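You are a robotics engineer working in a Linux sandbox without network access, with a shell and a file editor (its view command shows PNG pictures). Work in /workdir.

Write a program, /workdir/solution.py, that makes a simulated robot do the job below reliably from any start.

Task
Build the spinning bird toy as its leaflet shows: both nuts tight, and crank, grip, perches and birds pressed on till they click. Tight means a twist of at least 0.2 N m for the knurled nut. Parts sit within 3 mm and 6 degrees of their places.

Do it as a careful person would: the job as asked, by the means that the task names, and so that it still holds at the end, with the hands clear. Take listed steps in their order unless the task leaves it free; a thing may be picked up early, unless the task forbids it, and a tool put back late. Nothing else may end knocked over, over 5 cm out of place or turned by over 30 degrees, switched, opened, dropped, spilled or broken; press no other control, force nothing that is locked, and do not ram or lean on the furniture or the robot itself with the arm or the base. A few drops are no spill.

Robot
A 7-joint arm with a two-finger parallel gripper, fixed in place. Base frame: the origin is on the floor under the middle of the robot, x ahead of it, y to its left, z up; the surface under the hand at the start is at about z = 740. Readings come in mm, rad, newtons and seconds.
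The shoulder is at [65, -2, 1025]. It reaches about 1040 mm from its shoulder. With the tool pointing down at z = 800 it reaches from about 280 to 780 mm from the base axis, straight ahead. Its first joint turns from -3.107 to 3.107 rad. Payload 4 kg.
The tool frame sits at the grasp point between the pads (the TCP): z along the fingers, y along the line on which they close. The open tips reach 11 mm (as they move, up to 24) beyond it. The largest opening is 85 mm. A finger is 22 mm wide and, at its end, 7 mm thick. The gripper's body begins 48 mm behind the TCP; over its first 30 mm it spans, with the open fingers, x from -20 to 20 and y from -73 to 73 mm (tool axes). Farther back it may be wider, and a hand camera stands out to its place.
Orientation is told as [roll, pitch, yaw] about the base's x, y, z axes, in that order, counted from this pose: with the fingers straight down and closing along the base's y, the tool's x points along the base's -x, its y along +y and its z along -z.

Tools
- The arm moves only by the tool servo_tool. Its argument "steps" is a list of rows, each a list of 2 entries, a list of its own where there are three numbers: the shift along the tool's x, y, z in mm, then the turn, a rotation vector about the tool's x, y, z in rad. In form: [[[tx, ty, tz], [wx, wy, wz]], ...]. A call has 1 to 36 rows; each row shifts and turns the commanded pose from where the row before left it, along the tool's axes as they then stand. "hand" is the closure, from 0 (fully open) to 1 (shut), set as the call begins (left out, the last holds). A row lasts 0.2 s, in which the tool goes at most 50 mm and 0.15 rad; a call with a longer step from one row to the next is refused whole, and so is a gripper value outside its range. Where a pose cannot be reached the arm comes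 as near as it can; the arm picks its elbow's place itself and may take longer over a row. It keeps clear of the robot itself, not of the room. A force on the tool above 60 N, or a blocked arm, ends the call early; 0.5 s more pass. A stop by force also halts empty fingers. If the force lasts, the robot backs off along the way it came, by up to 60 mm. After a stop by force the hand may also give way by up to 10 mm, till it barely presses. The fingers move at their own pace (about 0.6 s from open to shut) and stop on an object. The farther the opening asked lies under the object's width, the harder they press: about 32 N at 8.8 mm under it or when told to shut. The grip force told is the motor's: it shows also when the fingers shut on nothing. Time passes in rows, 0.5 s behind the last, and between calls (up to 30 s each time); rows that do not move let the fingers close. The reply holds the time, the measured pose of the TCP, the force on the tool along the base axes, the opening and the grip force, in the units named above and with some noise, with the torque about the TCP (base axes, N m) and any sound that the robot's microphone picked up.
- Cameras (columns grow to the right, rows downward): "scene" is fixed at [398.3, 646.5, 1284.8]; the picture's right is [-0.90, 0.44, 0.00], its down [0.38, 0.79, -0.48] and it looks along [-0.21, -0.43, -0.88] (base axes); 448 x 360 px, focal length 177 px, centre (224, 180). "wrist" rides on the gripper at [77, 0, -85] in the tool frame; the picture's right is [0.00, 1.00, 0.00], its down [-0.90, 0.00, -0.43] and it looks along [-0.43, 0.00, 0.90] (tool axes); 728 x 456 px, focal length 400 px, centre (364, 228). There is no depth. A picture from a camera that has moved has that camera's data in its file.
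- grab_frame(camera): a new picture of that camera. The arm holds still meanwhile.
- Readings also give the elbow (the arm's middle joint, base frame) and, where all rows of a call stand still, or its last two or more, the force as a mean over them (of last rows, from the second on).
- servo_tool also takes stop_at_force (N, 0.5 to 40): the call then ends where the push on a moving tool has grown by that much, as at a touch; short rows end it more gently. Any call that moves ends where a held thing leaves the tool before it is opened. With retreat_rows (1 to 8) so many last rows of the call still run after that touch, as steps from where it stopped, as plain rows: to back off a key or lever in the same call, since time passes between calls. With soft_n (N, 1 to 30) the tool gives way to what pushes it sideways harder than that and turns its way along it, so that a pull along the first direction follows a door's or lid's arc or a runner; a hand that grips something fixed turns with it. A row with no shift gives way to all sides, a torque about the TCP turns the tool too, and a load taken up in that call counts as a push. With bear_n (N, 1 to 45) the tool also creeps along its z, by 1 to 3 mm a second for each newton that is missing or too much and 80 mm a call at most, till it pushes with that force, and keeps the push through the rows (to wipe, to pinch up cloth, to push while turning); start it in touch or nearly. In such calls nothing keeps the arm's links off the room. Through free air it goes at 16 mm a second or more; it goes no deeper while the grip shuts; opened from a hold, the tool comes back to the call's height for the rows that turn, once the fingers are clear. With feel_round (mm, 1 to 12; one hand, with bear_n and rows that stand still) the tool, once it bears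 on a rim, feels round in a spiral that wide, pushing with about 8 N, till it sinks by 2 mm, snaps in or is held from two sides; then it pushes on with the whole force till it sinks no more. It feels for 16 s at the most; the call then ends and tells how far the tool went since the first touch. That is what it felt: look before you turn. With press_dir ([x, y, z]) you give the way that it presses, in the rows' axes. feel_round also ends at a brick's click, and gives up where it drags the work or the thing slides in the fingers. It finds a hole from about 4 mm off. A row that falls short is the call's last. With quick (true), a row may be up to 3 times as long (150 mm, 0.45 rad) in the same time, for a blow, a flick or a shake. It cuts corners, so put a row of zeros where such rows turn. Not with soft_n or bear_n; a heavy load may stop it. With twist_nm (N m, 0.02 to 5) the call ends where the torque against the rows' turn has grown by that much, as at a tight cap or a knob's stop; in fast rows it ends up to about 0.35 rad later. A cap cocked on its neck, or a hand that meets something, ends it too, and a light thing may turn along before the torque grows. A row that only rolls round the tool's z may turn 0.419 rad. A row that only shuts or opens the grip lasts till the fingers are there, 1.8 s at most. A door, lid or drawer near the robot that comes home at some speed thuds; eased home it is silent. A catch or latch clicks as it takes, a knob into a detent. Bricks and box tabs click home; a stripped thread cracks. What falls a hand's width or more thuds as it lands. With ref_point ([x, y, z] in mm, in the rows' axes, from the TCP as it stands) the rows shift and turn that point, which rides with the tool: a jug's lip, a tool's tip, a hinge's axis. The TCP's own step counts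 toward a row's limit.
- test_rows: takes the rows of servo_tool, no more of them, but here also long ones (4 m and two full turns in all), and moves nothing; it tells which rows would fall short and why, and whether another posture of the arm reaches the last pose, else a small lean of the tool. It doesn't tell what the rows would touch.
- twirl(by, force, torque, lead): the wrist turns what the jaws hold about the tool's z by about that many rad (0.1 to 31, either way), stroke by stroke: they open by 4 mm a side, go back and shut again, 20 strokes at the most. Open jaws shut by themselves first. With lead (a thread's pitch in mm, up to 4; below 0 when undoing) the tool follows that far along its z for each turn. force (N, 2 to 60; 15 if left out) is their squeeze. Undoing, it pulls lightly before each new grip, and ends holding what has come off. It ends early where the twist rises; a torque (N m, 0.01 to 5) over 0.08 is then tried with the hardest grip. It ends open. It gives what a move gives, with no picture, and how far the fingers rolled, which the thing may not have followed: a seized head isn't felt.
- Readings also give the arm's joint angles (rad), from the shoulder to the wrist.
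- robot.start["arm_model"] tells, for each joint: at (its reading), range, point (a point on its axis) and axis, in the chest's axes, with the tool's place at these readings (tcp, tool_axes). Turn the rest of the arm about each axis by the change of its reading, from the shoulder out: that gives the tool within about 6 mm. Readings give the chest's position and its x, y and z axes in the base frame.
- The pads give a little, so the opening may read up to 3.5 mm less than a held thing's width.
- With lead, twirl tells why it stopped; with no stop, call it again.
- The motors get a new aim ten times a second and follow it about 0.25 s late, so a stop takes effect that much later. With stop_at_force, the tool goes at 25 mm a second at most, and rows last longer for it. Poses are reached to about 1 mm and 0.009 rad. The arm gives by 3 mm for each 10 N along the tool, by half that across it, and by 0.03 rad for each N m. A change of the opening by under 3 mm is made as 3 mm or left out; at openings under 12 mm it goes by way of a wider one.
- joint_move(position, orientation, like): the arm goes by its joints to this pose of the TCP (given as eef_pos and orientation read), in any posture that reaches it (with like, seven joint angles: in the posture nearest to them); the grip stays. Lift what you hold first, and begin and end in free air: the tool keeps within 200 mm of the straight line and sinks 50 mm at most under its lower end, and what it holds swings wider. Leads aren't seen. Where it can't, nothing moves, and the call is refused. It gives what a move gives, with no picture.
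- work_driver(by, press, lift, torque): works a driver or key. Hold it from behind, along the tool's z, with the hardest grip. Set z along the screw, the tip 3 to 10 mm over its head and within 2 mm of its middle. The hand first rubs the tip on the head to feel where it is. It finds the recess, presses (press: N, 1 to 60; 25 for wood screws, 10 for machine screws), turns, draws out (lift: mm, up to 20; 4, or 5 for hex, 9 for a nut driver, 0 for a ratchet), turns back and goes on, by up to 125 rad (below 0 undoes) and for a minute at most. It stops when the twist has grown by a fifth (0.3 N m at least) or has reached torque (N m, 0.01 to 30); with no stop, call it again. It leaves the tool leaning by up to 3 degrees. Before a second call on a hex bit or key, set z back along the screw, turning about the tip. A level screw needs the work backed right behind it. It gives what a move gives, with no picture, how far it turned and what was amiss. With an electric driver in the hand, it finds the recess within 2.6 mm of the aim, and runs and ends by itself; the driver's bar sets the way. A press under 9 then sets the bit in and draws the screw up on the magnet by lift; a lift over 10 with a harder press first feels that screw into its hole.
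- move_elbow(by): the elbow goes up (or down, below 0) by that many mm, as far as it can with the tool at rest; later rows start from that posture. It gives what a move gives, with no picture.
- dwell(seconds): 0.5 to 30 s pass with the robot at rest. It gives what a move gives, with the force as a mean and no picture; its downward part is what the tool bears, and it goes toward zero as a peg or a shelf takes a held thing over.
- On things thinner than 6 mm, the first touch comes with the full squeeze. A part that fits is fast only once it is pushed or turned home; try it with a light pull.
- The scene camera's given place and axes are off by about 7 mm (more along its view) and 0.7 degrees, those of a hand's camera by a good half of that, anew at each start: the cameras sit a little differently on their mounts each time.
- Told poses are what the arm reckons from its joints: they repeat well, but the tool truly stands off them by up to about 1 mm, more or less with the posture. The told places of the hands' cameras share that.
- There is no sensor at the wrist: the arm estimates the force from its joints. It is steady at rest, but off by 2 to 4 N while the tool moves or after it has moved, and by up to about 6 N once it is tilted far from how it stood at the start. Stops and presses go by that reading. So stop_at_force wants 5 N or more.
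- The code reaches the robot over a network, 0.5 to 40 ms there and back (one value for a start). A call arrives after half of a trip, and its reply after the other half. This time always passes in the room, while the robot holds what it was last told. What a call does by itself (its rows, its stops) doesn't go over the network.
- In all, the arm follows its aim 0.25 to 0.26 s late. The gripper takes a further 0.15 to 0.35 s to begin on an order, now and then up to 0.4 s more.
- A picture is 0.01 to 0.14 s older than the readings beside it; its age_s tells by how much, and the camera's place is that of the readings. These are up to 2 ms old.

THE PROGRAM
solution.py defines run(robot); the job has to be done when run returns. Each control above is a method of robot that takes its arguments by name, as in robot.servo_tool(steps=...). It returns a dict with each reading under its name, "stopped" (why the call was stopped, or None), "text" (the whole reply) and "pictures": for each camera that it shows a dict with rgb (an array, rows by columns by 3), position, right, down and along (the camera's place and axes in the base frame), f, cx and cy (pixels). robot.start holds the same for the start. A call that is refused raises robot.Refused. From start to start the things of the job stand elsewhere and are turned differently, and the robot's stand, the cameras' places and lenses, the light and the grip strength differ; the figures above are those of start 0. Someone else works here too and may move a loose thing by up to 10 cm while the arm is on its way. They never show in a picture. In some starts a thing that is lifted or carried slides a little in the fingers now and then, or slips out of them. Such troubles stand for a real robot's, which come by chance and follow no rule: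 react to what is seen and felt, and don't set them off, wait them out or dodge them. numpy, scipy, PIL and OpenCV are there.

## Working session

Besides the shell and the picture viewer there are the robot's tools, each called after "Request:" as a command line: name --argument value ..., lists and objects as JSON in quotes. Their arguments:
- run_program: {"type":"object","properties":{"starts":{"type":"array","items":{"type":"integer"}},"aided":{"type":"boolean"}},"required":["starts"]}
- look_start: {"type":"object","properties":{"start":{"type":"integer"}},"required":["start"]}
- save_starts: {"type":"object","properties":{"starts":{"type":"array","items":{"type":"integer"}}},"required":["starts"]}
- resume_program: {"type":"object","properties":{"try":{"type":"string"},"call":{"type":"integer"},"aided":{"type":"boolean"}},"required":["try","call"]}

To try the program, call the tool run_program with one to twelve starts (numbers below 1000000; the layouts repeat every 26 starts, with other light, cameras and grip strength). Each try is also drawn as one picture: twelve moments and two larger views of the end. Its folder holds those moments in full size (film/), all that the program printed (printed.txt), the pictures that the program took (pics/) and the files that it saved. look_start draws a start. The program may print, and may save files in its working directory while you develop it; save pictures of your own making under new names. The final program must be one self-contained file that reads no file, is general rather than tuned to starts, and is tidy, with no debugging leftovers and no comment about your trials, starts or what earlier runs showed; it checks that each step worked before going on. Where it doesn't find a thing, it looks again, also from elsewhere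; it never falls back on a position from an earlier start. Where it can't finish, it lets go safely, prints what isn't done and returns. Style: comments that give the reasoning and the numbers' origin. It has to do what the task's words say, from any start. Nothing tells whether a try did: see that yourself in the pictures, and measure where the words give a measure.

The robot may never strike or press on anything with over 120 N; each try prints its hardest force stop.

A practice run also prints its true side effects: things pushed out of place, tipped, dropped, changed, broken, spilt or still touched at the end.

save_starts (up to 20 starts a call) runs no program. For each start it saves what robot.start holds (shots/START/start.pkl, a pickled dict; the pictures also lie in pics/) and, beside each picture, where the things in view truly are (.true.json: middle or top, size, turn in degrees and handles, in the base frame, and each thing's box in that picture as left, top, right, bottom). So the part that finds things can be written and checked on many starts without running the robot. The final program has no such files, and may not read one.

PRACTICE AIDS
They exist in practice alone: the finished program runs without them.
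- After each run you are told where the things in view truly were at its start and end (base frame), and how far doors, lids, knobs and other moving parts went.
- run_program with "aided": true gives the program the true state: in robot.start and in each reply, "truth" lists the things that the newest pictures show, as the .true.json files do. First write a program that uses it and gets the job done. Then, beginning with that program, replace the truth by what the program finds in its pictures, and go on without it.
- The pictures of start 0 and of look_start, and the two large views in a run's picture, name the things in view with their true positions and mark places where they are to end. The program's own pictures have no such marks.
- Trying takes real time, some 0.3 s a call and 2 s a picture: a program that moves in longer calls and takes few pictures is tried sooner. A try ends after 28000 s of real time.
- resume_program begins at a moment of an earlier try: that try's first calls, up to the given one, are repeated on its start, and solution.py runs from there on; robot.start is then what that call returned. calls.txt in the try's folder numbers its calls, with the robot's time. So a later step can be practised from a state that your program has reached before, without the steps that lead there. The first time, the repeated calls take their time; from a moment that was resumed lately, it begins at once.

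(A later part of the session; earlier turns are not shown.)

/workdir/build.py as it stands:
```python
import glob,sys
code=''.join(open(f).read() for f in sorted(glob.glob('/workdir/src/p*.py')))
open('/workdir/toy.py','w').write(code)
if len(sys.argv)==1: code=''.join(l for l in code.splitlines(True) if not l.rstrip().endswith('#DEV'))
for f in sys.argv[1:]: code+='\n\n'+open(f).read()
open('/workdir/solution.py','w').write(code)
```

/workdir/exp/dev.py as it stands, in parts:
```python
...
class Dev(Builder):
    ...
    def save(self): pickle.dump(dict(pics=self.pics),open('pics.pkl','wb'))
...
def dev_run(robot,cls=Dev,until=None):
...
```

```bash
cd /workdir && cat src/p3_arm.py src/p2_parts.py; cat exp/dev.py exp/e2.py
```

```text
# ----------------------------------------------------------------------------------------------
# The arm
# ----------------------------------------------------------------------------------------------

# Link lengths, read off robot.start["arm_model"] with all joints at zero.
SHOULDER = np.array([60.0, 0.0, 1025.0])
UPPER_ARM, FOREARM, WRIST_TO_TCP = 420.8, 314.4, 309.5
OPEN = 85.0                          # the largest opening
ROW_MM, ROW_RAD, ROW_ROLL = 48.0, 0.145, 0.40     # just under what one row may do
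MAX_ROWS = 36


class Trouble(Exception):
    """A step did not go as planned; the caller looks again and retries."""


def wrist_of(tool):
    return tool[..., :3, 3] - WRIST_TO_TCP * tool[..., :3, 2]


def posture(tools):
    """Shoulder-to-wrist distance, the wrist's bend and the elbow's place, with the elbow up."""
    wrist = wrist_of(tools)
    span = length(wrist - SHOULDER)
    along = unit(wrist - SHOULDER)
    up = unit(Z - along * along[..., 2:])
    run = (UPPER_ARM ** 2 - FOREARM ** 2 + span ** 2) / (2 * span)
    rise = np.sqrt(np.maximum(UPPER_ARM ** 2 - run ** 2, 0))
    elbow = SHOULDER + along * run[..., None] + up * rise[..., None]
    return span, angle_between(wrist - elbow, tools[..., :3, 2]), elbow


def spin_of(tools):
    """The tool's turn about the vertical, leaving aside its lean."""
    return np.arctan2(-tools[..., 1, 0] - tools[..., 0, 1], tools[..., 1, 1] - tools[..., 0, 0])


def lean_of(tool):
    return swing(-Z, tool[:3, 2])


def tool_axes(lean, spin):
    return rot(lean) @ rot(Z * spin) @ DOWN


def last_joint(tools):
    """Where joint 7 stands for these poses, roughly: at 0 the camera is on the far side."""
    return wrap(spin_of(tools) - heading(wrist_of(tools) - SHOULDER) - np.pi)


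def strain(tools):
    """How near poses are to the arm's limits: 0 is at ease, from 1 on they are out of reach."""
    span, bend, _ = posture(tools)
    return np.max([(span - 680) / 48, (340 - span) / 70, (bend - 1.65) / 0.33,
                   (np.abs(last_joint(tools)) - 2.5) / 0.5, 0 * span], axis=0)


def outlook(towards):
    """A pose higher than anything on the table, with the camera looking out in that direction."""
    return pose(SHOULDER + 450 * level(towards) + 65 * Z,
                tool_axes(np.cross(level(towards), Z) * rad(40), towards + np.pi))


def between(a, b, share):
    """The pose that lies this share of the way from a to b."""
    turn = rotvec(a[:3, :3].T @ b[:3, :3])
    return pose(a[:3, 3] + share * (b[:3, 3] - a[:3, 3]), a[:3, :3] @ rot(turn * share))


def rows_along(poses, step=ROW_MM, turn_step=ROW_RAD):
    """servo_tool rows that lead from the first pose through all the others."""
    rows = []
    for a, b in zip(poses, poses[1:]):
        distance, angle = apart(a, b)
        only_rolls = distance < 1e-6 and angle_between(a[:3, 2], b[:3, 2]) < 1e-6
        limit = max(turn_step, ROW_ROLL) if only_rolls and turn_step >= ROW_RAD else turn_step
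        count = int(np.ceil(max(distance / step, angle / limit) - 1e-6))
        for k in range(count):
            row = inv(between(a, b, k / count)) @ between(a, b, (k + 1) / count)
            shift = np.round(row[:3, 3], 6)
            rows.append([shift.tolist(), np.round(rotvec(row), 7).tolist()])
    return rows


def joint_screws(start, angles):
    """For each joint, the small move (base frame) that a radian more of it would give the hand."""
    model, link, screws = start["arm_model"], pose(start["chest position"]), []
    for at, point, axis, angle in zip(model["at"], model["point"], unit(model["axis"]), angles):
        screws.append(np.r_[np.cross(carry(link, point), link[:3, :3] @ axis), link[:3, :3] @ axis])
        link = link @ pose(point) @ turned(axis * (angle - at)) @ pose(np.negative(point))
    return np.array(screws)


# A reading lies up to 0.5 mm and 0.0045 rad off the commanded pose; these are the variances.
READING_NOISE = np.diag([0.4 ** 2] * 3 + [0.003 ** 2] * 3)


class Arm:
    """The robot's controls, in terms of true poses in the base frame.

    Rows count from the commanded pose, which is never told. A small error in its orientation
    grows to millimetres over a long move, so a Kalman filter tracks it from the readings.
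    """

    def __init__(self, robot):
        self.robot = robot
        self.bias = np.zeros(3)      # the told TCP's offset against the told camera places
        self.errors = np.zeros(13)   # of the camera's seat (a small move) and of the 7 joints' zeros
        self.clicks = 0
        self.why = ""  #DEV
        self.read(robot.start)
        self.forget_aim()

    @property
    def correction(self):
        """What makes a told pose a true one in the present posture."""
        return small_move(self.errors[6:] @ self.screws)

    @property
    def tool(self):
        return self.correction @ self.told_tool

    @property
    def aim(self):
        return self.correction @ self.told_aim

    def read(self, reply):
        self.reply = reply
        axes = Rotation.from_euler("xyz", reply["orientation"]).as_matrix() @ DOWN
        self.told_tool = pose(np.array(reply["eef_pos"]) - self.bias, axes)
        self.joints = np.array(reply["joint angles"])
        self.screws = joint_screws(self.robot.start, self.joints)
        self.width = reply["grip_width"]
        self.force = np.array(reply["ft_force"])
        self.clicks += any(line.startswith("heard") and ("snap" in line or "click" in line)
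                           for line in reply["text"].splitlines())
        return reply

    def rebias(self, tool, share):
        """Moves the readings that share of the way to the tool's place as the camera has it."""
        shift = share * (tool[:3, 3] - self.tool[:3, 3])
        self.bias = self.bias - shift
        self.told_tool, self.told_aim = moved(self.told_tool, shift), moved(self.told_aim, shift)

    def forget_aim(self):
        self.told_aim, self.doubt = self.told_tool, 9 * READING_NOISE

    def track_aim(self, goal, in_free_air):
        carried = np.eye(6)
        carried[:3, 3:] = np.cross(goal[:3, 3] - self.told_aim[:3, 3], np.eye(3))
        self.told_aim, self.doubt = goal, carried @ self.doubt @ carried.T + 0.02 * READING_NOISE
        if in_free_air:
            miss = np.r_[self.told_tool[:3, 3] - goal[:3, 3], rotvec(self.told_tool @ inv(goal))]
            weighed = np.linalg.inv(self.doubt + READING_NOISE)
            if miss @ weighed @ miss > 40:    # far beyond chance: the robot has reset its aim
                return self.forget_aim()
            gain = self.doubt @ weighed
            fix = gain @ miss
            self.told_aim = pose(goal[:3, 3] + fix[:3], rot(fix[3:]) @ goal[:3, :3])
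            self.doubt = self.doubt - gain @ self.doubt

    def call(self, control, **arguments):
        """Runs a control that leaves the commanded pose wherever it has ended."""
        self.read(getattr(self.robot, control)(**arguments))
        self.forget_aim()
        return self.reply

    def follow(self, poses, step=ROW_MM, turn_step=ROW_RAD, width=None, rest=0, touch=False, **options):
        """Goes through the poses. Returns False if the arm was stopped or fell short.

        touch: the move may end in contact, where the reading is no guide to the commanded pose.
        """
        poses = [self.aim, *poses]
        rows, told_goal = rows_along(poses, step, turn_step), inv(self.correction) @ poses[-1]
        rows += [[[0, 0, 0], [0, 0, 0]]] * max(rest, not rows)
        if width is not None:
            options["hand"] = float(np.clip(1 - width / OPEN, 0, 1))
        for first in range(0, len(rows), MAX_ROWS):
            reply = self.read(self.robot.servo_tool(steps=rows[first:first + MAX_ROWS], **options))
            if reply["stopped"] or "out of reach" in reply["text"]:
                self.forget_aim()
                return False
        if "bear_n" in options or "soft_n" in options:
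            self.forget_aim()
        else:
            self.track_aim(told_goal, not touch)
        return True

    def go(self, poses, **options):
        if not self.follow(poses, **options):
            raise Trouble(f"the arm stopped short ({self.reply['stopped'] or 'out of reach'})")

    def feel_to(self, goal, force):
        """Goes to the goal until something is met. Returns the distance that is left.

        The force estimate drifts, so a stop only counts once the tool gets no farther.
        """
        for _ in range(4):
            before = self.tool
            arrived = self.follow([goal], step=3, stop_at_force=force, touch=True)
            if arrived or apart(before, self.tool)[0] < 1:
                break
        return apart(goal, self.tool)[0]

    def is_twisted(self):
        """Whether the posture has drifted from the one planned for: elbow up, wrist bent down."""
        return abs(self.joints[2]) > 1.0 or abs(self.joints[4]) > 1.5 or self.joints[5] < 0

    def untwist(self, towards):
        """Goes by the joints to the outlook in that direction; only for use high above the table."""
        goal = outlook(towards)
        angles = Rotation.from_matrix(goal[:3, :3] @ DOWN).as_euler("xyz")
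        try:
            self.call("joint_move", position=goal[:3, 3].tolist(), orientation=angles.tolist(),
                      like=[towards, -0.1, 0, 2.0, 0, 0.5, 0])
        except self.robot.Refused:
            return False
        return True

    def reaches(self, poses):
        """Asks the robot whether it can go through these poses from where it stands."""
        for step, turn_step in ((80, 0.3), (160, 0.5), (400, 1.0)):
            rows = rows_along([self.aim] + list(poses), step, turn_step)
            if len(rows) <= MAX_ROWS:
                break
        try:
            self.why = self.robot.test_rows(steps=rows)["text"][:200] if rows else ""  #DEV
            return not rows or "every row is in reach" in self.robot.test_rows(steps=rows)["text"]
        except self.robot.Refused:
            return False


# ----------------------------------------------------------------------------------------------
# The kit: shapes as measured in close pictures, each in its own frame with z up as it is mounted
# ----------------------------------------------------------------------------------------------

TABLE_Z = 740.0
BOARD_HALF, BOARD_THICK = np.array([430.0, 165.0]), 10.0
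# The hand camera in the tool frame as told (columns: right, down, along); calibrated at each start.
MOUNT = pose([76.85, 0, -84.35], rot(Y * -0.4457) @ rot(Z * np.pi / 2))


def circle(radius, z=0.0, x=0.0, count=28):
    angles = np.arange(count) * TURN / count
    return np.c_[x + radius * np.cos(angles), radius * np.sin(angles), np.full(count, z)]


def cylinder(radius, bottom, top, chamfer=0.0, x=0.0):
    rings = [circle(radius, bottom, x), circle(radius - chamfer, top, x)]
    if chamfer:
        rings.append(circle(radius, top - chamfer, x))
    return np.vstack(rings)


def slab(x0, x1, half, bottom, top, corner=0.0):
    """A plate with rounded corners."""
    ring = circle(corner, count=16) @ rot(Z * TURN / 32).T * [1, 1, 0]
    side = circle(1, count=16) @ rot(Z * TURN / 32).T > 0
    ring[:, 0] += np.where(side[:, 0], x1 - corner, x0 + corner)
    ring[:, 1] += np.where(side[:, 1], half - corner, corner - half)
    return np.vstack([ring + Z * bottom, ring + Z * top])


def mirrored(points):
    points = np.array(points, float)
    return np.vstack([points, points[points[:, 1] != 0] * [1, -1, 1]])


SIGHTS = even_directions(rad(14))


class Shape:
    """Convex pieces (colour, corners), and level circles on them (colour, x, z, radius, facing).

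    A circle faces up (1), down (-1) or outwards (0).
    """

    def __init__(self, pieces, circles=()):
        self.pieces, self.circles = pieces, circles
        self.colours = np.array([colour for colour, _ in pieces])
        self.colour = pieces[0][0]
        hulls = [ConvexHull(corners) for _, corners in pieces]
        planes = [np.unique(np.round(hull.equations, 3), axis=0) for hull in hulls]
        self.planes = np.vstack(planes)
        self.firsts = np.cumsum([0] + [len(p) for p in planes[:-1]])
        self.corners = np.vstack([corners for _, corners in pieces])
        self.middle = (self.corners.min(0) + self.corners.max(0)) / 2
        self.radius = length(self.corners - self.middle).max()
        self.hulls, self.skins = hulls, {}

    def centroid(self):
        return self.facets[0].mean(axis=0)

    def skin(self, spacing=2.5):
        """Points on the pieces' surfaces, and the piece that each belongs to."""
        if spacing not in self.skins:
            points, owners = [], []
            for index, hull in enumerate(self.hulls):
                found = []
                for a, b, c in hull.points[hull.simplices]:
                    n = int(max(length(a - b), length(b - c), length(c - a)) / spacing * 1.5) + 1
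                    i, j = np.triu_indices(n + 1)
                    found.append(a + np.outer(i, b - a) / n + np.outer(n - j, c - a) / n)
                found = np.vstack(found)
                keep = np.unique(np.round(found / spacing), axis=0, return_index=True)[1]
                points.append(found[keep])
                owners.append(np.full(len(keep), index))
            self.skins[spacing] = np.vstack(points), np.concatenate(owners)
        return self.skins[spacing]

    def facets(self):
        """Points strewn evenly over the outer surface, with their normals and colours."""
        corners = np.vstack([hull.points[hull.simplices] for hull in self.hulls])
        normals = np.vstack([hull.equations[:, :3] for hull in self.hulls])
        colours = np.repeat(self.colours, [len(hull.simplices) for hull in self.hulls])
        areas = length(np.cross(corners[:, 1] - corners[:, 0], corners[:, 2] - corners[:, 0]))
        random = np.random.default_rng(0)
        chosen = random.choice(len(areas), 1000, p=areas / areas.sum())
        points = np.sum(random.dirichlet(np.ones(3), len(chosen))[..., None] * corners[chosen], axis=1)
        outer = [k for k, (point, normal) in enumerate(zip(points, normals[chosen]))
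                 if self.hits(point + 0.1 * normal, normal[None]).min() > 4][:260]
        return points[outer], normals[chosen[outer]], colours[chosen[outer]]

    def exposed(self):
        """Whether each facet (columns) can be seen from each of the SIGHTS (rows)."""
        return np.transpose([np.isinf(self.hits(point + 0.1 * normal, SIGHTS).min(axis=1))
                             for point, normal, _ in zip(*self.facets)])

    def gaps(self, points):
        """About how far each of the points lies outside the shape; negative inside."""
        heights = points @ self.planes[:, :3].T + self.planes[:, 3]
        return np.maximum.reduceat(heights, self.firsts, axis=1).min(axis=1)

    def hits(self, eye, rays):
        """How far along each ray (rows) each piece (columns) is met; infinite for a miss."""
        slope = rays @ self.planes[:, :3].T
        reach = -(self.planes[:, :3] @ eye + self.planes[:, 3]) / np.where(slope == 0, 1e-12, slope)
        enter = np.maximum.reduceat(np.where(slope < 0, reach, -np.inf), self.firsts, axis=1)
        leave = np.minimum.reduceat(np.where(slope >= 0, reach, np.inf), self.firsts, axis=1)
        return np.where((enter < leave) & (leave > 0), enter, np.inf)


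# The base's frame lies in the middle of its top face, with x from the green to the blue pin.
PINS = {"green": -77.8, "red": -21.1, "yellow": 27.6, "blue": 76.3}
STUDS = (-125.8, 125.8)
BASE_HEIGHT, WASHER, PIN_TOP, POST_TOP, STUD_TOP = 20.8, 1.0, 18.0, 14.0, 35.0
BRIDGE_THICK, HUB_TOP, PEG, NUT_BOSS, NUT_TOP = 8.0, 27.0, 10.0, 3.6, 13.8
CRANK_THROW, CRANK_TOP = 28.0, 21.0
TEETH = {"green": 16, "red": 12, "yellow": 12, "blue": 12}      # module 4
PERCHES = {"blue": 30.0, "yellow": 65.0, "red": 100.0}          # lengths without the peg

# Pieces of the colour "plain" hide things and are in the way, but show no usable edge.
BASE = Shape(
    [("wood", np.vstack([slab(-142.7, 142.7, 41.9, -12, -1.8, 2.7), slab(-141, 141, 40, -1, 0, 2.7)])),
     ("plain", slab(-141, 141, 40, -BASE_HEIGHT, -12, 2.7))]
    + [("metal", cylinder(2.9, 0, PIN_TOP - 0.4, 0.5, x)) for x in PINS.values()]
    + [("post", cylinder(7.9, 0, POST_TOP, 0.5, x)) for x in STUDS]
    + [("metal", cylinder(3.9, POST_TOP, STUD_TOP - 0.5, 0.7, x)) for x in STUDS],
    [(colour, x, 0, 13.0, 1) for colour, x in PINS.items()])
BRIDGE = Shape(
    [("walnut", slab(-141, 141, 17.2, BRIDGE_THICK - 0.5, BRIDGE_THICK, 8.5)),
     ("plain", slab(-140.5, 140.5, 16.7, 0, BRIDGE_THICK - 0.5, 8.5))],
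    [("hole", x, BRIDGE_THICK, 9.65, 1) for x in PINS.values()]
    + [("hole", x, BRIDGE_THICK, 4.6, 1) for x in STUDS])
NUT = Shape([("metal", cylinder(12.7, NUT_BOSS, NUT_TOP, 0.2)), ("plain", cylinder(8.2, 0, NUT_BOSS))],
            [("hole", 0, NUT_TOP, 4.15, 1), ("metal", 0, NUT_TOP, 12.5, 1),
             ("hole", 0, 0, 4.75, -1), ("metal", 0, 0, 7.6, -1), ("metal", 0, NUT_BOSS, 12.5, -1)])
GRIP = Shape([("brown", cylinder(7.9, 0, 23.8, 3.2))],
             [("hole", 0, 1.0, 3.3, -1), ("seam", 0, 10.3, 7.9, 0), ("seam", 0, 20.6, 7.9, 0)])
CRANK = Shape([("green", cylinder(9.1, 0, 13.3)),
               ("green", np.vstack([slab(-9.1, 9, 9.1, 13.3, CRANK_TOP - 0.1, 4.6),
                                    slab(20, 34.8, 6.9, 13.3, CRANK_TOP - 0.1, 4.6)])),
               ("wood", cylinder(3.05, CRANK_TOP, CRANK_TOP + PEG, 0.7, CRANK_THROW))])


def gear_shape(colour):
    pitch = 2.0 * TEETH[colour]
    tooth = mirrored([[pitch + out, half, z] for out, half in ((-6, 3.35), (0.3, 2.45), (3.5, 0.9))
                      for z in (0, 7.9)])
    return Shape([(colour, cylinder(pitch - 5.2, 0, 7.9)), (colour, cylinder(9.35, 7.9, HUB_TOP, 1.75)),
                  ("wood", cylinder(4, HUB_TOP, HUB_TOP + PEG, 0.75))]
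                 + [(colour, tooth @ rot(Z * TURN * k / TEETH[colour]).T) for k in range(TEETH[colour])])


def perch_shape(colour):
    top = PERCHES[colour]
    return Shape([(colour, cylinder(7.5, 0, top, 0.4)), ("wood", cylinder(4, top, top + PEG, 0.75))])


def bird_shape(colour):
    """Socket, body, head, tail, beak and wings; x points to the beak."""
    body = [[-13.4, 0, 14.8], [-17, 0, 19], [13.3, 0, 15.7], [15.8, 0, 20.8], [0.2, 2.9, 25.9],
            [0, 5.4, 9.6], [-9.9, 9, 15.7], [13.3, 6.9, 16.2], [-9.3, 8, 10.4], [8.2, 7.7, 10.2],
            [5.7, 6.2, 24], [-6.2, 6.8, 22.5]]
    head = [[5.8, 0, 22.7], [9.1, 0, 30.3], [17.7, 0, 23.7], [17.5, 0, 29.4], [15, 4, 32],
            [14.3, 4, 18.9], [9.1, 4.4, 29.3], [18.9, 3.6, 26.9]]
    tail = [[-12, 3.5, 16.9], [-10.9, 3, 20.6], [-27, 6.2, 26], [-25.8, 6, 28.2]]
    beak = [[26.3, 0, 26.9], [17.6, 3.2, 26.4], [16.9, 0, 25.2], [17.3, 0, 29.5]]
    wing = np.array([[-15.3, 7.2, 22.1], [6.5, 9.2, 22.1], [-3.9, 9.2, 12.9], [-5, 8.9, 18.2]])
    return Shape([(colour, cylinder(8.05, 0, 10.6))] + [(colour, mirrored(p)) for p in (body, head, tail)]
                 + [("orange", mirrored(beak)), ("white", wing), ("white", wing * [1, -1, 1])])
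import pickle,time,sys,traceback
np.set_printoptions(precision=2,suppress=True,linewidth=200)
class Dev(Builder):
    pics=[]; tries=0
    def snap(self):
        v=super().snap(); p=dict(self.frame['pictures']['wrist']); p.update(width=self.arm.width,tool=self.arm.tool,m=self.arm.errors,screws=self.arm.screws,q=self.arm.joints,tag='',truth=None)
        p['rgb']=cv2.imencode('.png',p['rgb'])[1]; v.index=len(self.pics); self.pics.append(p); return v
    def log(self,what,*w):
        t=f"{self.arm.reply['time']:.0f} {what}"
        if len(w)==4 and isinstance(w[3],list) and w[3] and isinstance(w[3][0],View):
            part,q,place,views=w; ref=views[0].tool@self.held if what=='hold' else part.pose if part.pose is not None else place
            d=inv(views[0].tool if what=='hold' else np.eye(4))[:3,:3]; m=part.shape.middle
            if what=='candidate' and q<0.45: return
            print(t,part.name,f'q{q:.2f}','at',np.round(carry(place,m)).astype(int),'d',np.round(d@(place[:3,3]-ref[:3,3]),1),np.round(np.degrees(d@rotvec(place@inv(ref))),1),f'tilt {np.degrees(np.arccos(np.clip(place[2,2],-1,1))):.1f}','pics',[v.index for v in views],getattr(self,'extra',''))
            self.extra=''
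            for v in views: self.pics[v.index]['tag']+=f'{what} {part.name} {q:.2f};'; self.pics[v.index].setdefault('fits',[]).append((part.name,place))
        elif what=='slid': self.extra=f'tight {w[1]:.2f} loose {w[2]:.2f}'+(' SLID' if w[2]>max(w[1]+0.14,0.5) else '')
        elif what=='survey': print(t,'missing',[n for n,p in self.kit.items() if p.pose is None],'board',self.room.board[:2,3],np.degrees(heading(self.room.board[:3,0])).round(1),'leaflet',carry(inv(self.room.board),self.leaflet[:3,3]),'strain',stud_strain(self.base.pose).round(2))
        elif what=='plan': print(t,w[0].name,w[1],[(round(float(c),1),o,np.round(z,2).tolist()) for c,o,z in w[2][:1]])
        else: print(t,*[x.name if isinstance(x,Part) else np.round(x,2) if isinstance(x,(float,tuple,np.ndarray)) else x for x in w])
        sys.stdout.flush()
    def checkpoint(self,tag):
        self.arm.follow([])
        print('CHECKPOINT',tag,self.arm.reply['time'],f'cpu {time.process_time():.0f}')
        pickle.dump(dict(time=self.arm.reply['time'],q=self.arm.joints,parts={n:(p.pose,p.on_pin,p.fast) for n,p in self.kit.items()},room=(self.room.board,self.room.clouds,self.leaflet),m=self.arm.errors,arm=(self.arm.told_aim,self.arm.doubt,self.arm.bias),tag=tag),open(f'ck_{tag}.pkl'.replace(' ','_'),'wb'))
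    def restore(self):
        import glob
        if self.robot.start['time']<1: return None
        C=[pickle.load(open(f,'rb')) for f in glob.glob('/workdir/runs/*/ck_*.pkl')]
        c=min(C,key=lambda c:abs(c['time']-self.robot.start['time'])*0.01+length(c['q']-self.arm.joints))
        print('restored',c['tag'],c['time'],self.robot.start['time'],length(c['q']-self.arm.joints))
        for n,v in c['parts'].items(): self.kit[n].pose,self.kit[n].on_pin,self.kit[n].fast=v
        self.room.board,self.room.clouds,self.leaflet=c['room']; self.arm.errors=c['m']; self.arm.told_aim,self.arm.doubt,self.arm.bias=c['arm']; self.arm.read(self.robot.start)
        return c['tag']
    def save(self): pickle.dump(dict(pics=self.pics),open('pics.pkl','wb'))
    def state(self,tag,goal=None):
        a=self.arm; r=a.reply; self.log(tag,'pos',np.round(a.tool[:3,3]-goal[:3,3],1),'F',np.round(a.force,1),'w',a.width,(r['stopped'] or '')[:60],[l for l in r['text'].splitlines() if not l.startswith(('time','eef','orient','ft_','torque','grip_','joint a','elbow','chest','joints allow','stopped','mean f'))])
def dev_run(robot,cls=Dev,until=None):
    b=cls(robot); real=sys.stdout; sys.stdout=open('log.txt','w'); msg='done'
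    try:
        tag=b.restore()
        if tag is None: b.persist(b.survey); b.persist(b.place_base)
        names=list(b.kit)[1:]
        for n in names[names.index(tag) if tag else 0:]:
            b.checkpoint(n)
            if n==until: break
            b.persist(b.mount,b.kit[n])
    except Exception as e: traceback.print_exc(file=sys.stdout); msg=repr(e)
    try: b.withdraw()
    except Exception as e: traceback.print_exc(file=sys.stdout)
    b.save(); print('END',msg,b.arm.reply['time']); sys.stdout.flush(); sys.stdout=real; print(msg)
def run(robot): dev_run(robot)
```

```bash
cd /workdir && ls runs/025_start323 | head; cat runs/025_start323/printed.txt; sed -n 270,345p runs/025_start323/calls.txt | cut -c1-220
```

```text
calls.txt
film
film.png
pics
printed.txt
solution.py
Setback: the second nut is not on its pin.
Setback: the arm stopped short (stopped in row 5: the held thing left the tool; the commanded pose is now the measured one).
Setback: the arm stopped short (stopped in row 5: the held thing left the tool; the commanded pose is now the measured one).
Setback: the arm stopped short (stopped in row 6: the held thing left the tool; the commanded pose is now the measured one).
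Setback: the arm stopped short (stopped in row 6: the held thing left the tool; the commanded pose is now the measured one).
Setback: the arm stopped short (stopped in row 3: the force on the tool passed its limit at 63 N (the readings are from after the stop); the commanded pose is now the measured one).
Setback: the arm stopped short (stopped in row 1: the force on the tool passed its limit at 76 N (the readings are from after the stop); the commanded pose is now the measured one).
Setback: the arm stopped short (stopped in row 1: the force on the tool passed its limit at 68 N (the readings are from after the stop); the commanded pose is now the measured one).
Setback: the arm stopped short (stopped in row 2: the force on the tool passed its limit at 60 N (the readings are from after the stop); the commanded pose is now the measured one).
Setback: the arm stopped short (stopped in row 1: the force on the tool passed its limit at 76 N (the readings are from after the stop); the commanded pose is now the measured one).
Stopped: 10 attempts at one step have failed.
While getting clear: the arm stopped short (stopped in row 1: the force on the tool passed its limit at 71 N (the readings are from after the stop); the commanded pose is now the measured one).
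Not on, not tight or not heard to click: second nut, crank, grip, blue perch, yellow perch, red perch, blue bird, yellow bird, red bird.
270 503.6 s test_rows
271 505.9 s servo_tool
272 505.9 s grab_frame
273 508.2 s test_rows
274 510.1 s servo_tool
275 510.1 s grab_frame
276 510.9 s servo_tool
277 512.2 s servo_tool
278 514.2 s servo_tool
279 514.3 s grab_frame
280 516.0 s servo_tool
281 516.0 s grab_frame
282 517.4 s test_rows
283 519.9 s servo_tool
284 519.9 s grab_frame
285 521.0 s servo_tool
286 522.4 s servo_tool
287 523.6 s servo_tool
288 540.7 s servo_tool
289 604.4 s twirl
290 605.5 s servo_tool
291 665.0 s twirl
292 666.1 s servo_tool
293 731.8 s twirl
294 732.5 s servo_tool
295 733.6 s servo_tool
296 733.7 s test_rows
297 735.2 s servo_tool
298 735.3 s grab_frame
299 735.4 s test_rows
300 739.4 s servo_tool
301 739.4 s grab_frame
302 740.8 s servo_tool
303 741.9 s servo_tool
304 742.0 s test_rows
305 743.5 s servo_tool
306 743.6 s grab_frame
307 743.6 s test_rows
308 746.2 s servo_tool
309 746.2 s grab_frame
310 751.6 s test_rows
311 753.5 s servo_tool
312 753.6 s grab_frame
313 754.4 s servo_tool
314 755.9 s servo_tool
315 757.5 s servo_tool
316 757.5 s grab_frame
317 759.3 s servo_tool
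318 759.4 s grab_frame
319 760.4 s test_rows
320 761.5 s servo_tool
321 761.5 s grab_frame
322 761.7 s test_rows
323 763.0 s servo_tool
324 764.1 s servo_tool
325 765.3 s servo_tool
326 765.4 s test_rows
327 768.1 s servo_tool
328 768.1 s grab_frame
329 768.2 s test_rows
330 770.6 s servo_tool
331 770.6 s grab_frame
332 772.0 s test_rows
333 773.4 s servo_tool
334 773.4 s grab_frame
335 773.5 s test_rows
336 776.4 s servo_tool
337 776.4 s grab_frame
338 776.5 s test_rows
339 779.0 s servo_tool
340 779.0 s grab_frame
341 784.0 s test_rows
342 787.9 s servo_tool
343 787.9 s grab_frame
344 788.0 s test_rows
345 789.3 s servo_tool
```

```bash
cd /workdir && cat > exp/e3.py <<'EOF'
class D3(Dev):
    def checkpoint(self,tag):
        f=self.arm.follow; self.arm.follow=lambda *a,**k: True
        try: super().checkpoint(tag)
        finally: del self.arm.follow
    def recover(self,keep):
        self.save(); raise SystemExit
def run(robot):
    try: dev_run(robot,D3,until='crank')
    except SystemExit: sys.stdout=sys.__stdout__; print('halted')
EOF
python3 build.py exp/dev.py exp/e3.py && cat src/p6_plan.py
```

```text
# ----------------------------------------------------------------------------------------------
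# How each part can be held, and the choice of a hold that suits both ends of a move
# ----------------------------------------------------------------------------------------------

APPROACH = 35.0      # the last stretch to a part is straight along the fingers
LIFT = 26.0          # a part is first lifted straight up, enough to come off any pin
HOVER = 7.0          # a held part waits this far above its pin while the camera checks both


class Hold:
    """The tool's pose in a part's frame. Only a final hold is steady enough to mount the part."""

    def __init__(self, tips, pitch, width, cost, final=True, frame=np.eye(4)):
        # The fingers close along the frame's y and point down its z, turned by the pitch about y.
        axes = rot(Y * pitch) @ DOWN
        self.tool = frame @ pose(tips - axes[:, 2] * tip_reach(width), axes)
        self.width, self.cost, self.final = width, cost, final


def from_above(lowest, width, pitches=(0, -15, 15, -30, 30), frames=(np.eye(4),), cost=0.0):
    """Holds along the part's axis, the pads' lower corners at that height."""
    return [Hold(Z * (lowest + 11 * abs(np.sin(pitch))), pitch, width, cost + 2 * abs(pitch), True, frame)
            for pitch in rad(pitches) for frame in frames]


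def from_aside(height, bite, width, frames=(np.eye(4),), cost=0.4, final=True):
    """Holds across the part's axis at that height, a pad's corner passing the axis by the bite.

    A lying part is stood up by one of these: at a pitch of 45 degrees the hand leans as much
    one way at the table as it leans the other way at the toy.
    """
    holds = []
    for pitch in rad([side * angle for side in (-1, 1) for angle in range(45, 136, 15)]):
        side, sin, cos = np.sign(pitch), abs(np.sin(pitch)), np.cos(pitch) + 1e-9
        across = np.array([side * abs(cos), 0, -sin * np.sign(cos)])      # along the pad's end
        chord = bite * cos / sin + min(bite / abs(cos), 22) * across[2]
        tips = np.array([-side * bite, 0, height - chord / 2]) + 11 * across
        # With a negative pitch the camera is below at the toy, where it sees socket and peg.
        holds += [Hold(tips, pitch, width, cost + (pitch > 0) * final, final and abs(pitch) < 1.1, frame)
                  for frame in frames]
    return holds


ROUND = 24           # a round part is tried in this many turns about its axis


class Part:
    """A part of the kit: where it is, where it goes, and how it may be held and laid down.

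    rests: the directions in its frame that point up when it lies on a floor;
    entry: how far above its seat it first meets its pin;
    symmetry: turns about z after which it looks the same; freedom: turns it may be mounted in.
    """

    def __init__(self, name, shape, holds, rests, parent=None, seat=(0, 0, 0), entry=PEG,
                 symmetry=1, freedom=ROUND):
        self.name, self.shape, self.rests = name, shape, unit(rests)
        self.parent, self.seat, self.entry = parent, np.array(seat, float), entry
        self.symmetry, self.freedom = symmetry, freedom
        self.kind = name.split()[-1]
        points, owners = shape.skin()
        self.solid = points[shape.colours[owners] != "orange"]      # the beak gives the pads no hold
        self.holds = [hold for hold in holds if self.is_clear_of(hold)]
        self.pose, self.on_pin, self.fast = None, False, False
        self.tried = []              # tool poses from which taking it has been tried
        self.duds = []               # places where something else was taken for it

    def is_clear_of(self, hold):
        """Whether the hand touches the part with the pads' faces alone."""
        return box_distances(carry(inv(hold.tool), self.solid), *hand_boxes(hold.width + 2.5)).min() > 0

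    def middle(self):
        return carry(self.pose, self.shape.middle)

    def same_poses(self):
        """The poses that look like the present one; a round part's first has its y level."""
        place = self.pose
        if self.symmetry == ROUND and abs(place[2, 2]) < 0.99:
            place = place @ turned(Z * heading(place[2, :2]))
        return place @ spins(self.symmetry)


def make_kit():
    """All parts by name, in the leaflet's order."""
    crosswise, lengthwise = turned(Z * np.pi / 2), turned(X * np.pi / 2)

    def both_ways(frame):
        return frame @ spins(2)

    def by_ends(size, bite, x=0.0):
        """Holds by top and bottom, for a lying part whose sides are out of reach."""
        frame = pose([x, 0, size / 2]) @ lengthwise
        return from_aside(0, bite, size, [frame], 0.8, False)

    def by_ends_on_flank(size, bite, x):
        return [hold for frame in both_ways(crosswise) for hold in
                from_aside(0, bite, size, [pose([x, 0, size / 2]) @ frame @ lengthwise], 0.8, False)]

    # The base is lifted by its two middle pins, between which its weight lies.
    middle = pose(X * (PINS["red"] + PINS["yellow"]) / 2)
    span = PINS["yellow"] - PINS["red"] + 6
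    base = Part("base", BASE, from_above(3, span, frames=both_ways(middle @ crosswise)), [Z])
    kit = [base]
    for colour, x in PINS.items():
        kit.append(Part(f"{colour} gear", gear_shape(colour), from_above(11, 18.7), [Z], base,
                        (x, 0, WASHER), PIN_TOP - WASHER, TEETH[colour], TEETH[colour]))
    gears = dict(zip(PINS, kit[1:]))
    # In its cradle the bridge can be held deeper than when it lies flat.
    holds = [hold for lowest, cost in ((-2, 0), (1.5, 1)) for hold in
             from_above(lowest, 34, (0, -12, 12, -24, 24), both_ways(middle), cost)]
    for roll, lowest in ((7, 3.2), (13, 1.5)):    # close beside the base, the hand must lean away from it
        frames = [frame @ pose(Z * lowest, rot(X * rad(side * roll)))
                  for frame in both_ways(middle) for side in (-1, 1)]
        holds += from_above(0, 35, (0, -12, 12), frames, 1 + roll / 10)
    kit.append(Part("bridge", BRIDGE, holds, [Z], base, (0, 0, POST_TOP), STUD_TOP - POST_TOP, freedom=1))
    # The wrist turns a nut about the tool's z, so only holds in line with it are final.
    holds = from_above(3, 25.6, [0]) + from_above(6, 25.6, [0], cost=0.5)
    for pitch in rad(np.r_[-135:0:15, 15:136:15]):
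        holds += [Hold(Z * 8.8 + rot(Y * pitch) @ [aside, 0, -depth], pitch, 25.6,
                       1.5 + abs(aside) / 20 - depth / 5, False)
                  for depth in (5, 1.5) for aside in (0, -7, 7)]
    for name, x in zip(("first nut", "second nut"), STUDS):
        kit.append(Part(name, NUT, holds, [Z, X, -X], base, (x, 0, POST_TOP + BRIDGE_THICK),
                        STUD_TOP - POST_TOP - BRIDGE_THICK, ROUND))
    # Crank and birds lie on a flank, so they are held by their two ends.
    ends = both_ways(pose(X * 12.9) @ crosswise)
    holds = from_aside(17, 5.8, 44, ends) + from_aside(17, 4, 44, ends, 2) + from_above(8, 44, frames=ends)
    holds += by_ends_on_flank(21, 6.5, 0) + from_above(6, 18.2, frames=spins(2))
    crank = Part("crank", CRANK, holds, [(-0.05, 1, 0), (-0.05, -1, 0)], gears["green"], Z * HUB_TOP)
    holds = from_aside(17, 6.5, 16) + from_aside(15, 4, 16, cost=2) + from_above(8, 16)
    holds += by_ends(24, 6.5) + from_aside(5, 6.5, 16, cost=1, final=False)
    kit += [crank, Part("grip", GRIP, holds, [X, -X, Z], crank, (CRANK_THROW, 0, CRANK_TOP), symmetry=ROUND)]
    for colour, top in PERCHES.items():
        height = max(top - 14, top * 0.65)
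        holds = from_aside(height, 6, 15) + from_aside(height, 4, 15, cost=2) + from_above(top - 20, 15)
        holds += by_ends(top + PEG, 6) if top + PEG < OPEN - 8 else []
        kit.append(Part(f"{colour} perch", perch_shape(colour), holds, [X, -X, Z], gears[colour],
                        Z * HUB_TOP, symmetry=ROUND))
    ends = both_ways(pose(X * -4) @ crosswise)
    holds = from_aside(26.5, 7.5, 46, ends) + from_aside(26.5, 5, 46, ends, 2) + by_ends_on_flank(26, 6.5, -4)
    for (colour, top), perch in zip(PERCHES.items(), kit[-3:]):
        kit.append(Part(f"{colour} bird", bird_shape(colour), holds, [(0, 1, 0.05), (0, -1, 0.05)],
                        perch, Z * top))
    # The shut fingertips press on a part's top, over its socket; on a bird, clear of the head.
    tops = {"crank": Z * CRANK_TOP, "bird": [-2.5, 0, 25.5]}
    for part in kit:
        top = tops.get(part.kind, Z * part.shape.corners[:, 2].max())
        part.presses = [Hold(np.zeros(3), pitch, 0, 3 * abs(pitch), frame=frame)
                        for pitch in rad([0, -12, 12]) for frame in both_ways(pose(top) @ crosswise)]
    return {part.name: part for part in kit}


class Option:
    """One hold at one pose of the part, with the opening that has room there."""

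    def __init__(self, hold, place, cost):
        self.hold, self.place, self.cost = hold, place, cost
        self.tool = place @ hold.tool
        self.opening = None


def options(room, holds, places, least_headroom=0.8):
    """The pairs of hold and pose that the arm reaches with the hand above the floor, best first."""
    found = []
    for hold in holds:
        tools = places @ hold.tool
        backed = tools @ pose(-Z * APPROACH)
        strains = np.maximum(strain(tools), strain(backed))
        fits = (strains < 0.92) & (tools[:, 2, 2] < 0.05)
        for width in (hold.width, hold.width + 8):
            fits &= room.headroom(tools, width) > least_headroom
        costs = hold.cost + 1.5 * strains ** 2 + 0.08 * last_joint(tools) ** 2
        found += [Option(hold, places[k], costs[k]) for k in np.flatnonzero(fits)]
    return sorted(found, key=lambda option: option.cost)


def has_room(room, option, points, margins, lift=0.0):
    """Checks the way in and out. The widest free opening is noted, and a tight spot costs more."""
    if option.opening is None:
        option.opening = 0.0
        points = points[length(points - option.tool[:3, 3]) < 480]
        way = [option.tool @ pose(-Z * back) for back in (0, APPROACH / 2, APPROACH)]
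        raised = [moved(option.tool, Z * up) for up in (0, lift / 2, lift)]
        gap = min(room.clearance(tool, option.hold.width, points)[0] for tool in raised)
        for margin in margins if gap > 1.5 else ():
            opening = min(option.hold.width + margin, OPEN)
            closing = np.linspace(option.hold.width, opening, 4)[1:3]
            gaps, aboves = zip(*[room.clearance(tool, opening, points) for tool in way],
                               *[room.clearance(option.tool, width, points) for width in closing])
            if min(gaps) > 1.5 and min(aboves) > 0.5:
                option.opening = opening
                option.cost += 3 / min(gap, *gaps) + 0.05 * (margins[0] - margin)
                break
    return option.opening > 0


def best_options(room, candidates, points, margins, lift, count=3):
    """The few best candidates that have room."""
    found = []
    for option in candidates:
        if len(found) >= count and option.cost > sorted(o.cost for o in found)[count - 1]:
            break
        if has_room(room, option, points, margins, lift):
            found.append(option)
    return sorted(found, key=lambda option: option.cost)[:count]


PICK_MARGINS, RELEASE_MARGINS = (18, 12, 8), (12, 8)


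def mounting_options(room, part, hold, seats):
    return best_options(room, options(room, [hold], seats), room.obstacles([part.name]),
                        RELEASE_MARGINS, part.entry + HOVER)


def direct_picks(room, part, places, ends):
    """Picks from one of the places, with a hold for which ends gives a cost at the far end."""
    candidates = options(room, list(ends), places)
    for option in candidates:
        option.cost += ends[option.hold]
        for tool in part.tried:
            distance, angle = apart(tool, option.tool)
            option.cost += 2.0 * (distance < 12 and angle < 0.4)
    candidates.sort(key=lambda option: option.cost)
    return best_options(room, candidates, room.obstacles([part.name]), PICK_MARGINS, LIFT)


def makeshift_holds(room, part):
    """Holds worked out for a part that lies too awkwardly for the usual ones.

    Each pad must meet the part with its face, and the two contacts must lie about opposite.
    """
    centre, holds = carry(part.pose, part.shape.centroid), []
    points = carry(part.pose, part.solid) - centre
    tools = np.array([pose(centre, rot(Z * spin) @ rot(X * roll) @ rot(Y * pitch) @ DOWN)
                      for spin in rad(np.arange(0, 360, 10)) for roll in rad([0, -12, 12, -24, 24])
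                      for pitch in rad(np.arange(-60, 61, 12))])
    tools = tools[strain(tools) < 0.92]
    for axes in tools[::len(tools) // 600 + 1, :3, :3]:
        local, found = points @ axes, []
        for x, z in itertools.product(range(-16, 17, 4), range(-4, 15, 3)):
            inset = np.minimum(11 - np.abs(local[:, 0] - x), z - local[:, 2])     # from the pads' outline
            met = local[inset > -1.5, 1]
            if len(met) == 0 or not 10 < np.ptp(met) < OPEN - 10:
                continue
            sides = [(inset > 1.5) & (np.abs(local[:, 1] - end) < 0.8) for end in (met.min(), met.max())]
            if all(side.any() for side in sides):
                skew = length(local[sides[0]][:, None, ::2] - local[sides[1]][:, ::2]).min() / np.ptp(met)
                cost = 3 + 6 * skew + abs(x) / 20 + 4 / min(inset[side].max() for side in sides)
                tips = centre + axes @ [x, (met.min() + met.max()) / 2, z]
                found += [(cost, tips, np.ptp(met))] * int(skew < 0.35)
        for cost, tips, width in sorted(found, key=lambda item: item[0]):
            hold = Hold(np.zeros(3), 0, width, cost, False, inv(part.pose) @ pose(tips, axes @ DOWN))
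            if room.headroom(part.pose @ hold.tool, width) > 1 and part.is_clear_of(hold):
                holds.append(hold)
                break
    return holds


def free_spots(room, part, count=5):
    """Places on the board with room all round, at an easy reach and near the part."""
    grid = np.mgrid[-380:381:20, -120:121:20, 0:1].reshape(3, -1).T
    spots = carry(room.board, grid)
    # The toy counts as 70 mm bigger all round, to leave the hand room to work on it.
    room_round = np.minimum(cKDTree(room.obstacles([part.name, "rim"])[:, :2]).query(spots[:, :2])[0],
                            cKDTree(room.clouds["base"][:, :2]).query(spots[:, :2])[0] - 70)
    costs = (np.abs(length((spots - SHOULDER)[:, :2]) - 500) / 100 - np.minimum(room_round, 110) / 25
             + length(spots - part.middle()) / 400 + 100 * (room_round < min(part.shape.radius, 55) + 12))
    found = []
    for index in np.argsort(costs):
        if costs[index] < 50 and len(found) < count and all(length(spots[index] - s) > 50 for s in found):
            found.append(spots[index])
    return found


def resting_poses(room, part, spot, ups=None):
    """The part's stable poses round that spot, in each heading that has room. A perch is not stood up."""
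    poses, corners = [], part.shape.corners
    for up in ups or [up for up in part.rests if part.kind != "perch" or up[2] == 0]:
        axes = rot(swing(up, Z))
        origin = -(axes @ part.shape.middle) * [1, 1, 0] - Z * (corners @ up).min()
        poses += list(pose(spot) @ spins(ROUND) @ pose(origin, axes))
    others, skin = cKDTree(room.obstacles([part.name, "rim"])[:, :2]), part.shape.skin(5.0)[0]
    return np.reshape([place for place in poses if room.on_board(carry(place, corners), 20).all()
                       and others.query(carry(place, skin)[:, :2])[0].min() > 10], (-1, 4, 4))


def put_downs(room, part, holds, spot, ends, drop=0, tips=(0 * Z,)):
    """For each hold, the best way to lay the part down at the spot so that one of the ends can follow.

    It may be let go from the height of the drop, or tipped by one of these turns, to fall into place.
    Returns the options, and for each the pose in which the part comes to rest.
    """
    points, places, onward, puts = room.obstacles([part.name]), [], [], {}
    for rest in resting_poses(room, part, spot):
        found = options(room, list(ends), rest @ spins(min(part.symmetry, 4)))
        for tip in tips if found else ():
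            place = pose(spot) @ turned(tip) @ pose(-spot) @ rest
            places.append(moved(place, Z * (spot[2] + drop - carry(place, part.shape.corners)[:, 2].min())))
            onward.append((min(option.cost + ends[option.hold] for option in found), rest))
    onward = {place.tobytes(): entry for place, entry in zip(places, onward)}
    for hold in holds if places else ():
        candidates = options(room, [hold], np.array(places), 0.3)
        for option in candidates:
            option.cost += onward[option.place.tobytes()][0] - hold.cost
        candidates.sort(key=lambda option: option.cost)
        for put in best_options(room, candidates[:12], points, RELEASE_MARGINS, 20, 1):
            puts[hold] = put, onward[put.place.tobytes()][1]
    return puts


def staging_plan(room, part, holds, places, ends):
    """A pick, and a way to lay the part down from where one of the ends can be had.

    If need be the part is let fall a little, or is laid down twice, as to turn a nut over.
    """
    def costs(puts):
        return {hold: put.cost for hold, (put, _) in puts.items()}

    points = room.obstacles([part.name])
    usable = {option.hold for option in options(room, holds, places)
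              if has_room(room, option, points, [8], LIFT)}
    holds = sorted((hold for hold in holds if hold in usable), key=lambda hold: hold.cost)
    tipped = [level(towards) * rad(30) for towards in rad(np.arange(0, 360, 30))]
    spots = free_spots(room, part) if holds else []
    for twice, fall, count in ((False, {}, 5), (False, {"drop": 5}, 2), (False, {"tips": tipped}, 2),
                               (True, {}, 1), (True, {"drop": 5}, 1)):
        for spot in spots[:count]:
            nexts = costs(put_downs(room, part, part.holds, spot, ends)) if twice else ends
            puts = put_downs(room, part, holds, spot, nexts, **fall)
            for pick in direct_picks(room, part, places, costs(puts)):
                put, rest = puts[pick.hold]
                if direct_picks(room, part, rest @ spins(part.symmetry), nexts):
                    return pick, put
    return None


def parking_options(room, part, hold):
    """Ways to put down a part from this hold: at rest, from a little higher, as or where it lay before."""
    points, spots, before = room.obstacles([part.name]), free_spots(room, part), [part.pose[2, :3]]
    for drop, ups in ((0, None), (4, None), (8, None), (1, before), (15, None), (8, before)):
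        for spot in spots:
            candidates = options(room, [hold], resting_poses(room, part, spot + Z * drop, ups), 0.3)
            yield from best_options(room, candidates, points, RELEASE_MARGINS, 20, 1)
    yield from best_options(room, options(room, [hold], part.pose[None], 0), points, RELEASE_MARGINS, 20, 1)


def stud_strain(places):
    """The arm's strain with the hand upright over the farther of a base's studs."""
    tools = np.array([pose([x, 0, 90], DOWN) for x in STUDS])
    span = length(wrist_of(places[..., None, :, :] @ tools) - SHOULDER)
    return np.maximum((span - 680) / 48, (400 - span) / 70).max(axis=-1)


def base_places(room, base):
    """Free places for the base, wholly on the board and in easy reach, the best first."""
    grid = np.mgrid[-300:301:15, -120:121:15, 0:1].reshape(3, -1).T + Z * BASE_HEIGHT
    turns = rad(np.arange(-90, 91, 15))
    places = np.array([pose(spot, rot(Z * (heading(base.pose[:3, 0]) + turn)))
                       for spot in carry(room.board, grid) for turn in turns])
    rim = np.mgrid[-142:143:28.4, -42:43:28, 0:1].reshape(3, -1).T
    rims = rim @ places[:, :3, :3].transpose(0, 2, 1) + places[:, None, :3, 3]
    gaps = cKDTree(room.obstacles([base.name, "rim"])[:, :2]).query(rims[..., :2])[0].min(axis=1)
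    costs = (np.maximum(stud_strain(places), -1) + np.abs(np.tile(turns, len(grid))) / 2
             + length(places[:, :3, 3] - base.pose[:3, 3]) / 300 - np.minimum(gaps, 70) / 25)
    fits = room.on_board(rims, 8).all(axis=1) & (gaps > 24) & (stud_strain(places) < 0.5)
    return places[fits][np.argsort(costs[fits])]
```

Request:
run_program --starts '[323]'

```text
start 323: the program ran to its end; ended at 709 s after 372 calls; force stops 0; side effects: none; picture: runs/026_start323/film.png
truly, at the start (base frame, mm): toy base middle [513.0, 417.0, 778.0], turned 168.0 degrees; green gear middle [232.0, 432.0, 768.0], turned 168.0 degrees; red gear middle [330.0, 762.0, 763.0], turned 68.0 degrees; yellow gear middle [206.0, 646.0, 768.0], turned 85.0 degrees; blue gear middle [294.0, 568.0, 768.0], turned -44.0 degrees; gear bridge middle [395.0, 291.0, 761.0], turned -47.0 degrees; knurled nut middle [438.0, 671.0, 747.0], turned 83.0 degrees; knurled nut middle [331.0, 483.0, 757.0], turned 10.0 degrees; green crank middle [399.0, 155.0, 754.0], turned -122.0 degrees; crank grip middle [748.0, 48.0, 758.0], turned 93.0 degrees; red perch middle [681.0, 272.0, 805.0], turned -47.0 degrees; red bird middle [546.0, 46.0, 759.0], turned 46.0 degrees; yellow perch middle [627.0, 221.0, 787.0], turned -47.0 degrees; yellow bird middle [762.0, 215.0, 759.0], turned -88.0 degrees; blue bird middle [720.0, 101.0, 759.0], turned 150.0 degrees; grey work board middle [457.0, 349.0, 751.0], turned -47.0 degrees
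truly, at the end (base frame, mm): toy base middle [513.0, 417.0, 778.0], turned 168.0 degrees; yellow gear middle [486.0, 423.0, 790.0], turned -41.0 degrees; blue gear middle [438.0, 433.0, 790.0], turned -118.0 degrees; gear bridge middle [513.0, 417.0, 789.0], turned 168.0 degrees; knurled nut middle [390.0, 443.0, 800.0], turned 76.0 degrees; green crank middle [398.0, 154.0, 754.0], turned -122.0 degrees; red perch middle [681.0, 272.0, 805.0], turned -47.0 degrees; red bird middle [546.0, 45.0, 759.0], turned 46.0 degrees; yellow perch middle [627.0, 221.0, 787.0], turned -47.0 degrees; blue bird middle [720.0, 101.0, 759.0], turned 150.0 degrees; grey work board middle [457.0, 349.0, 751.0], turned -47.0 degrees; bird toy leaflet middle [715.0, 582.0, 873.0], turned -53.0 degrees
done
```

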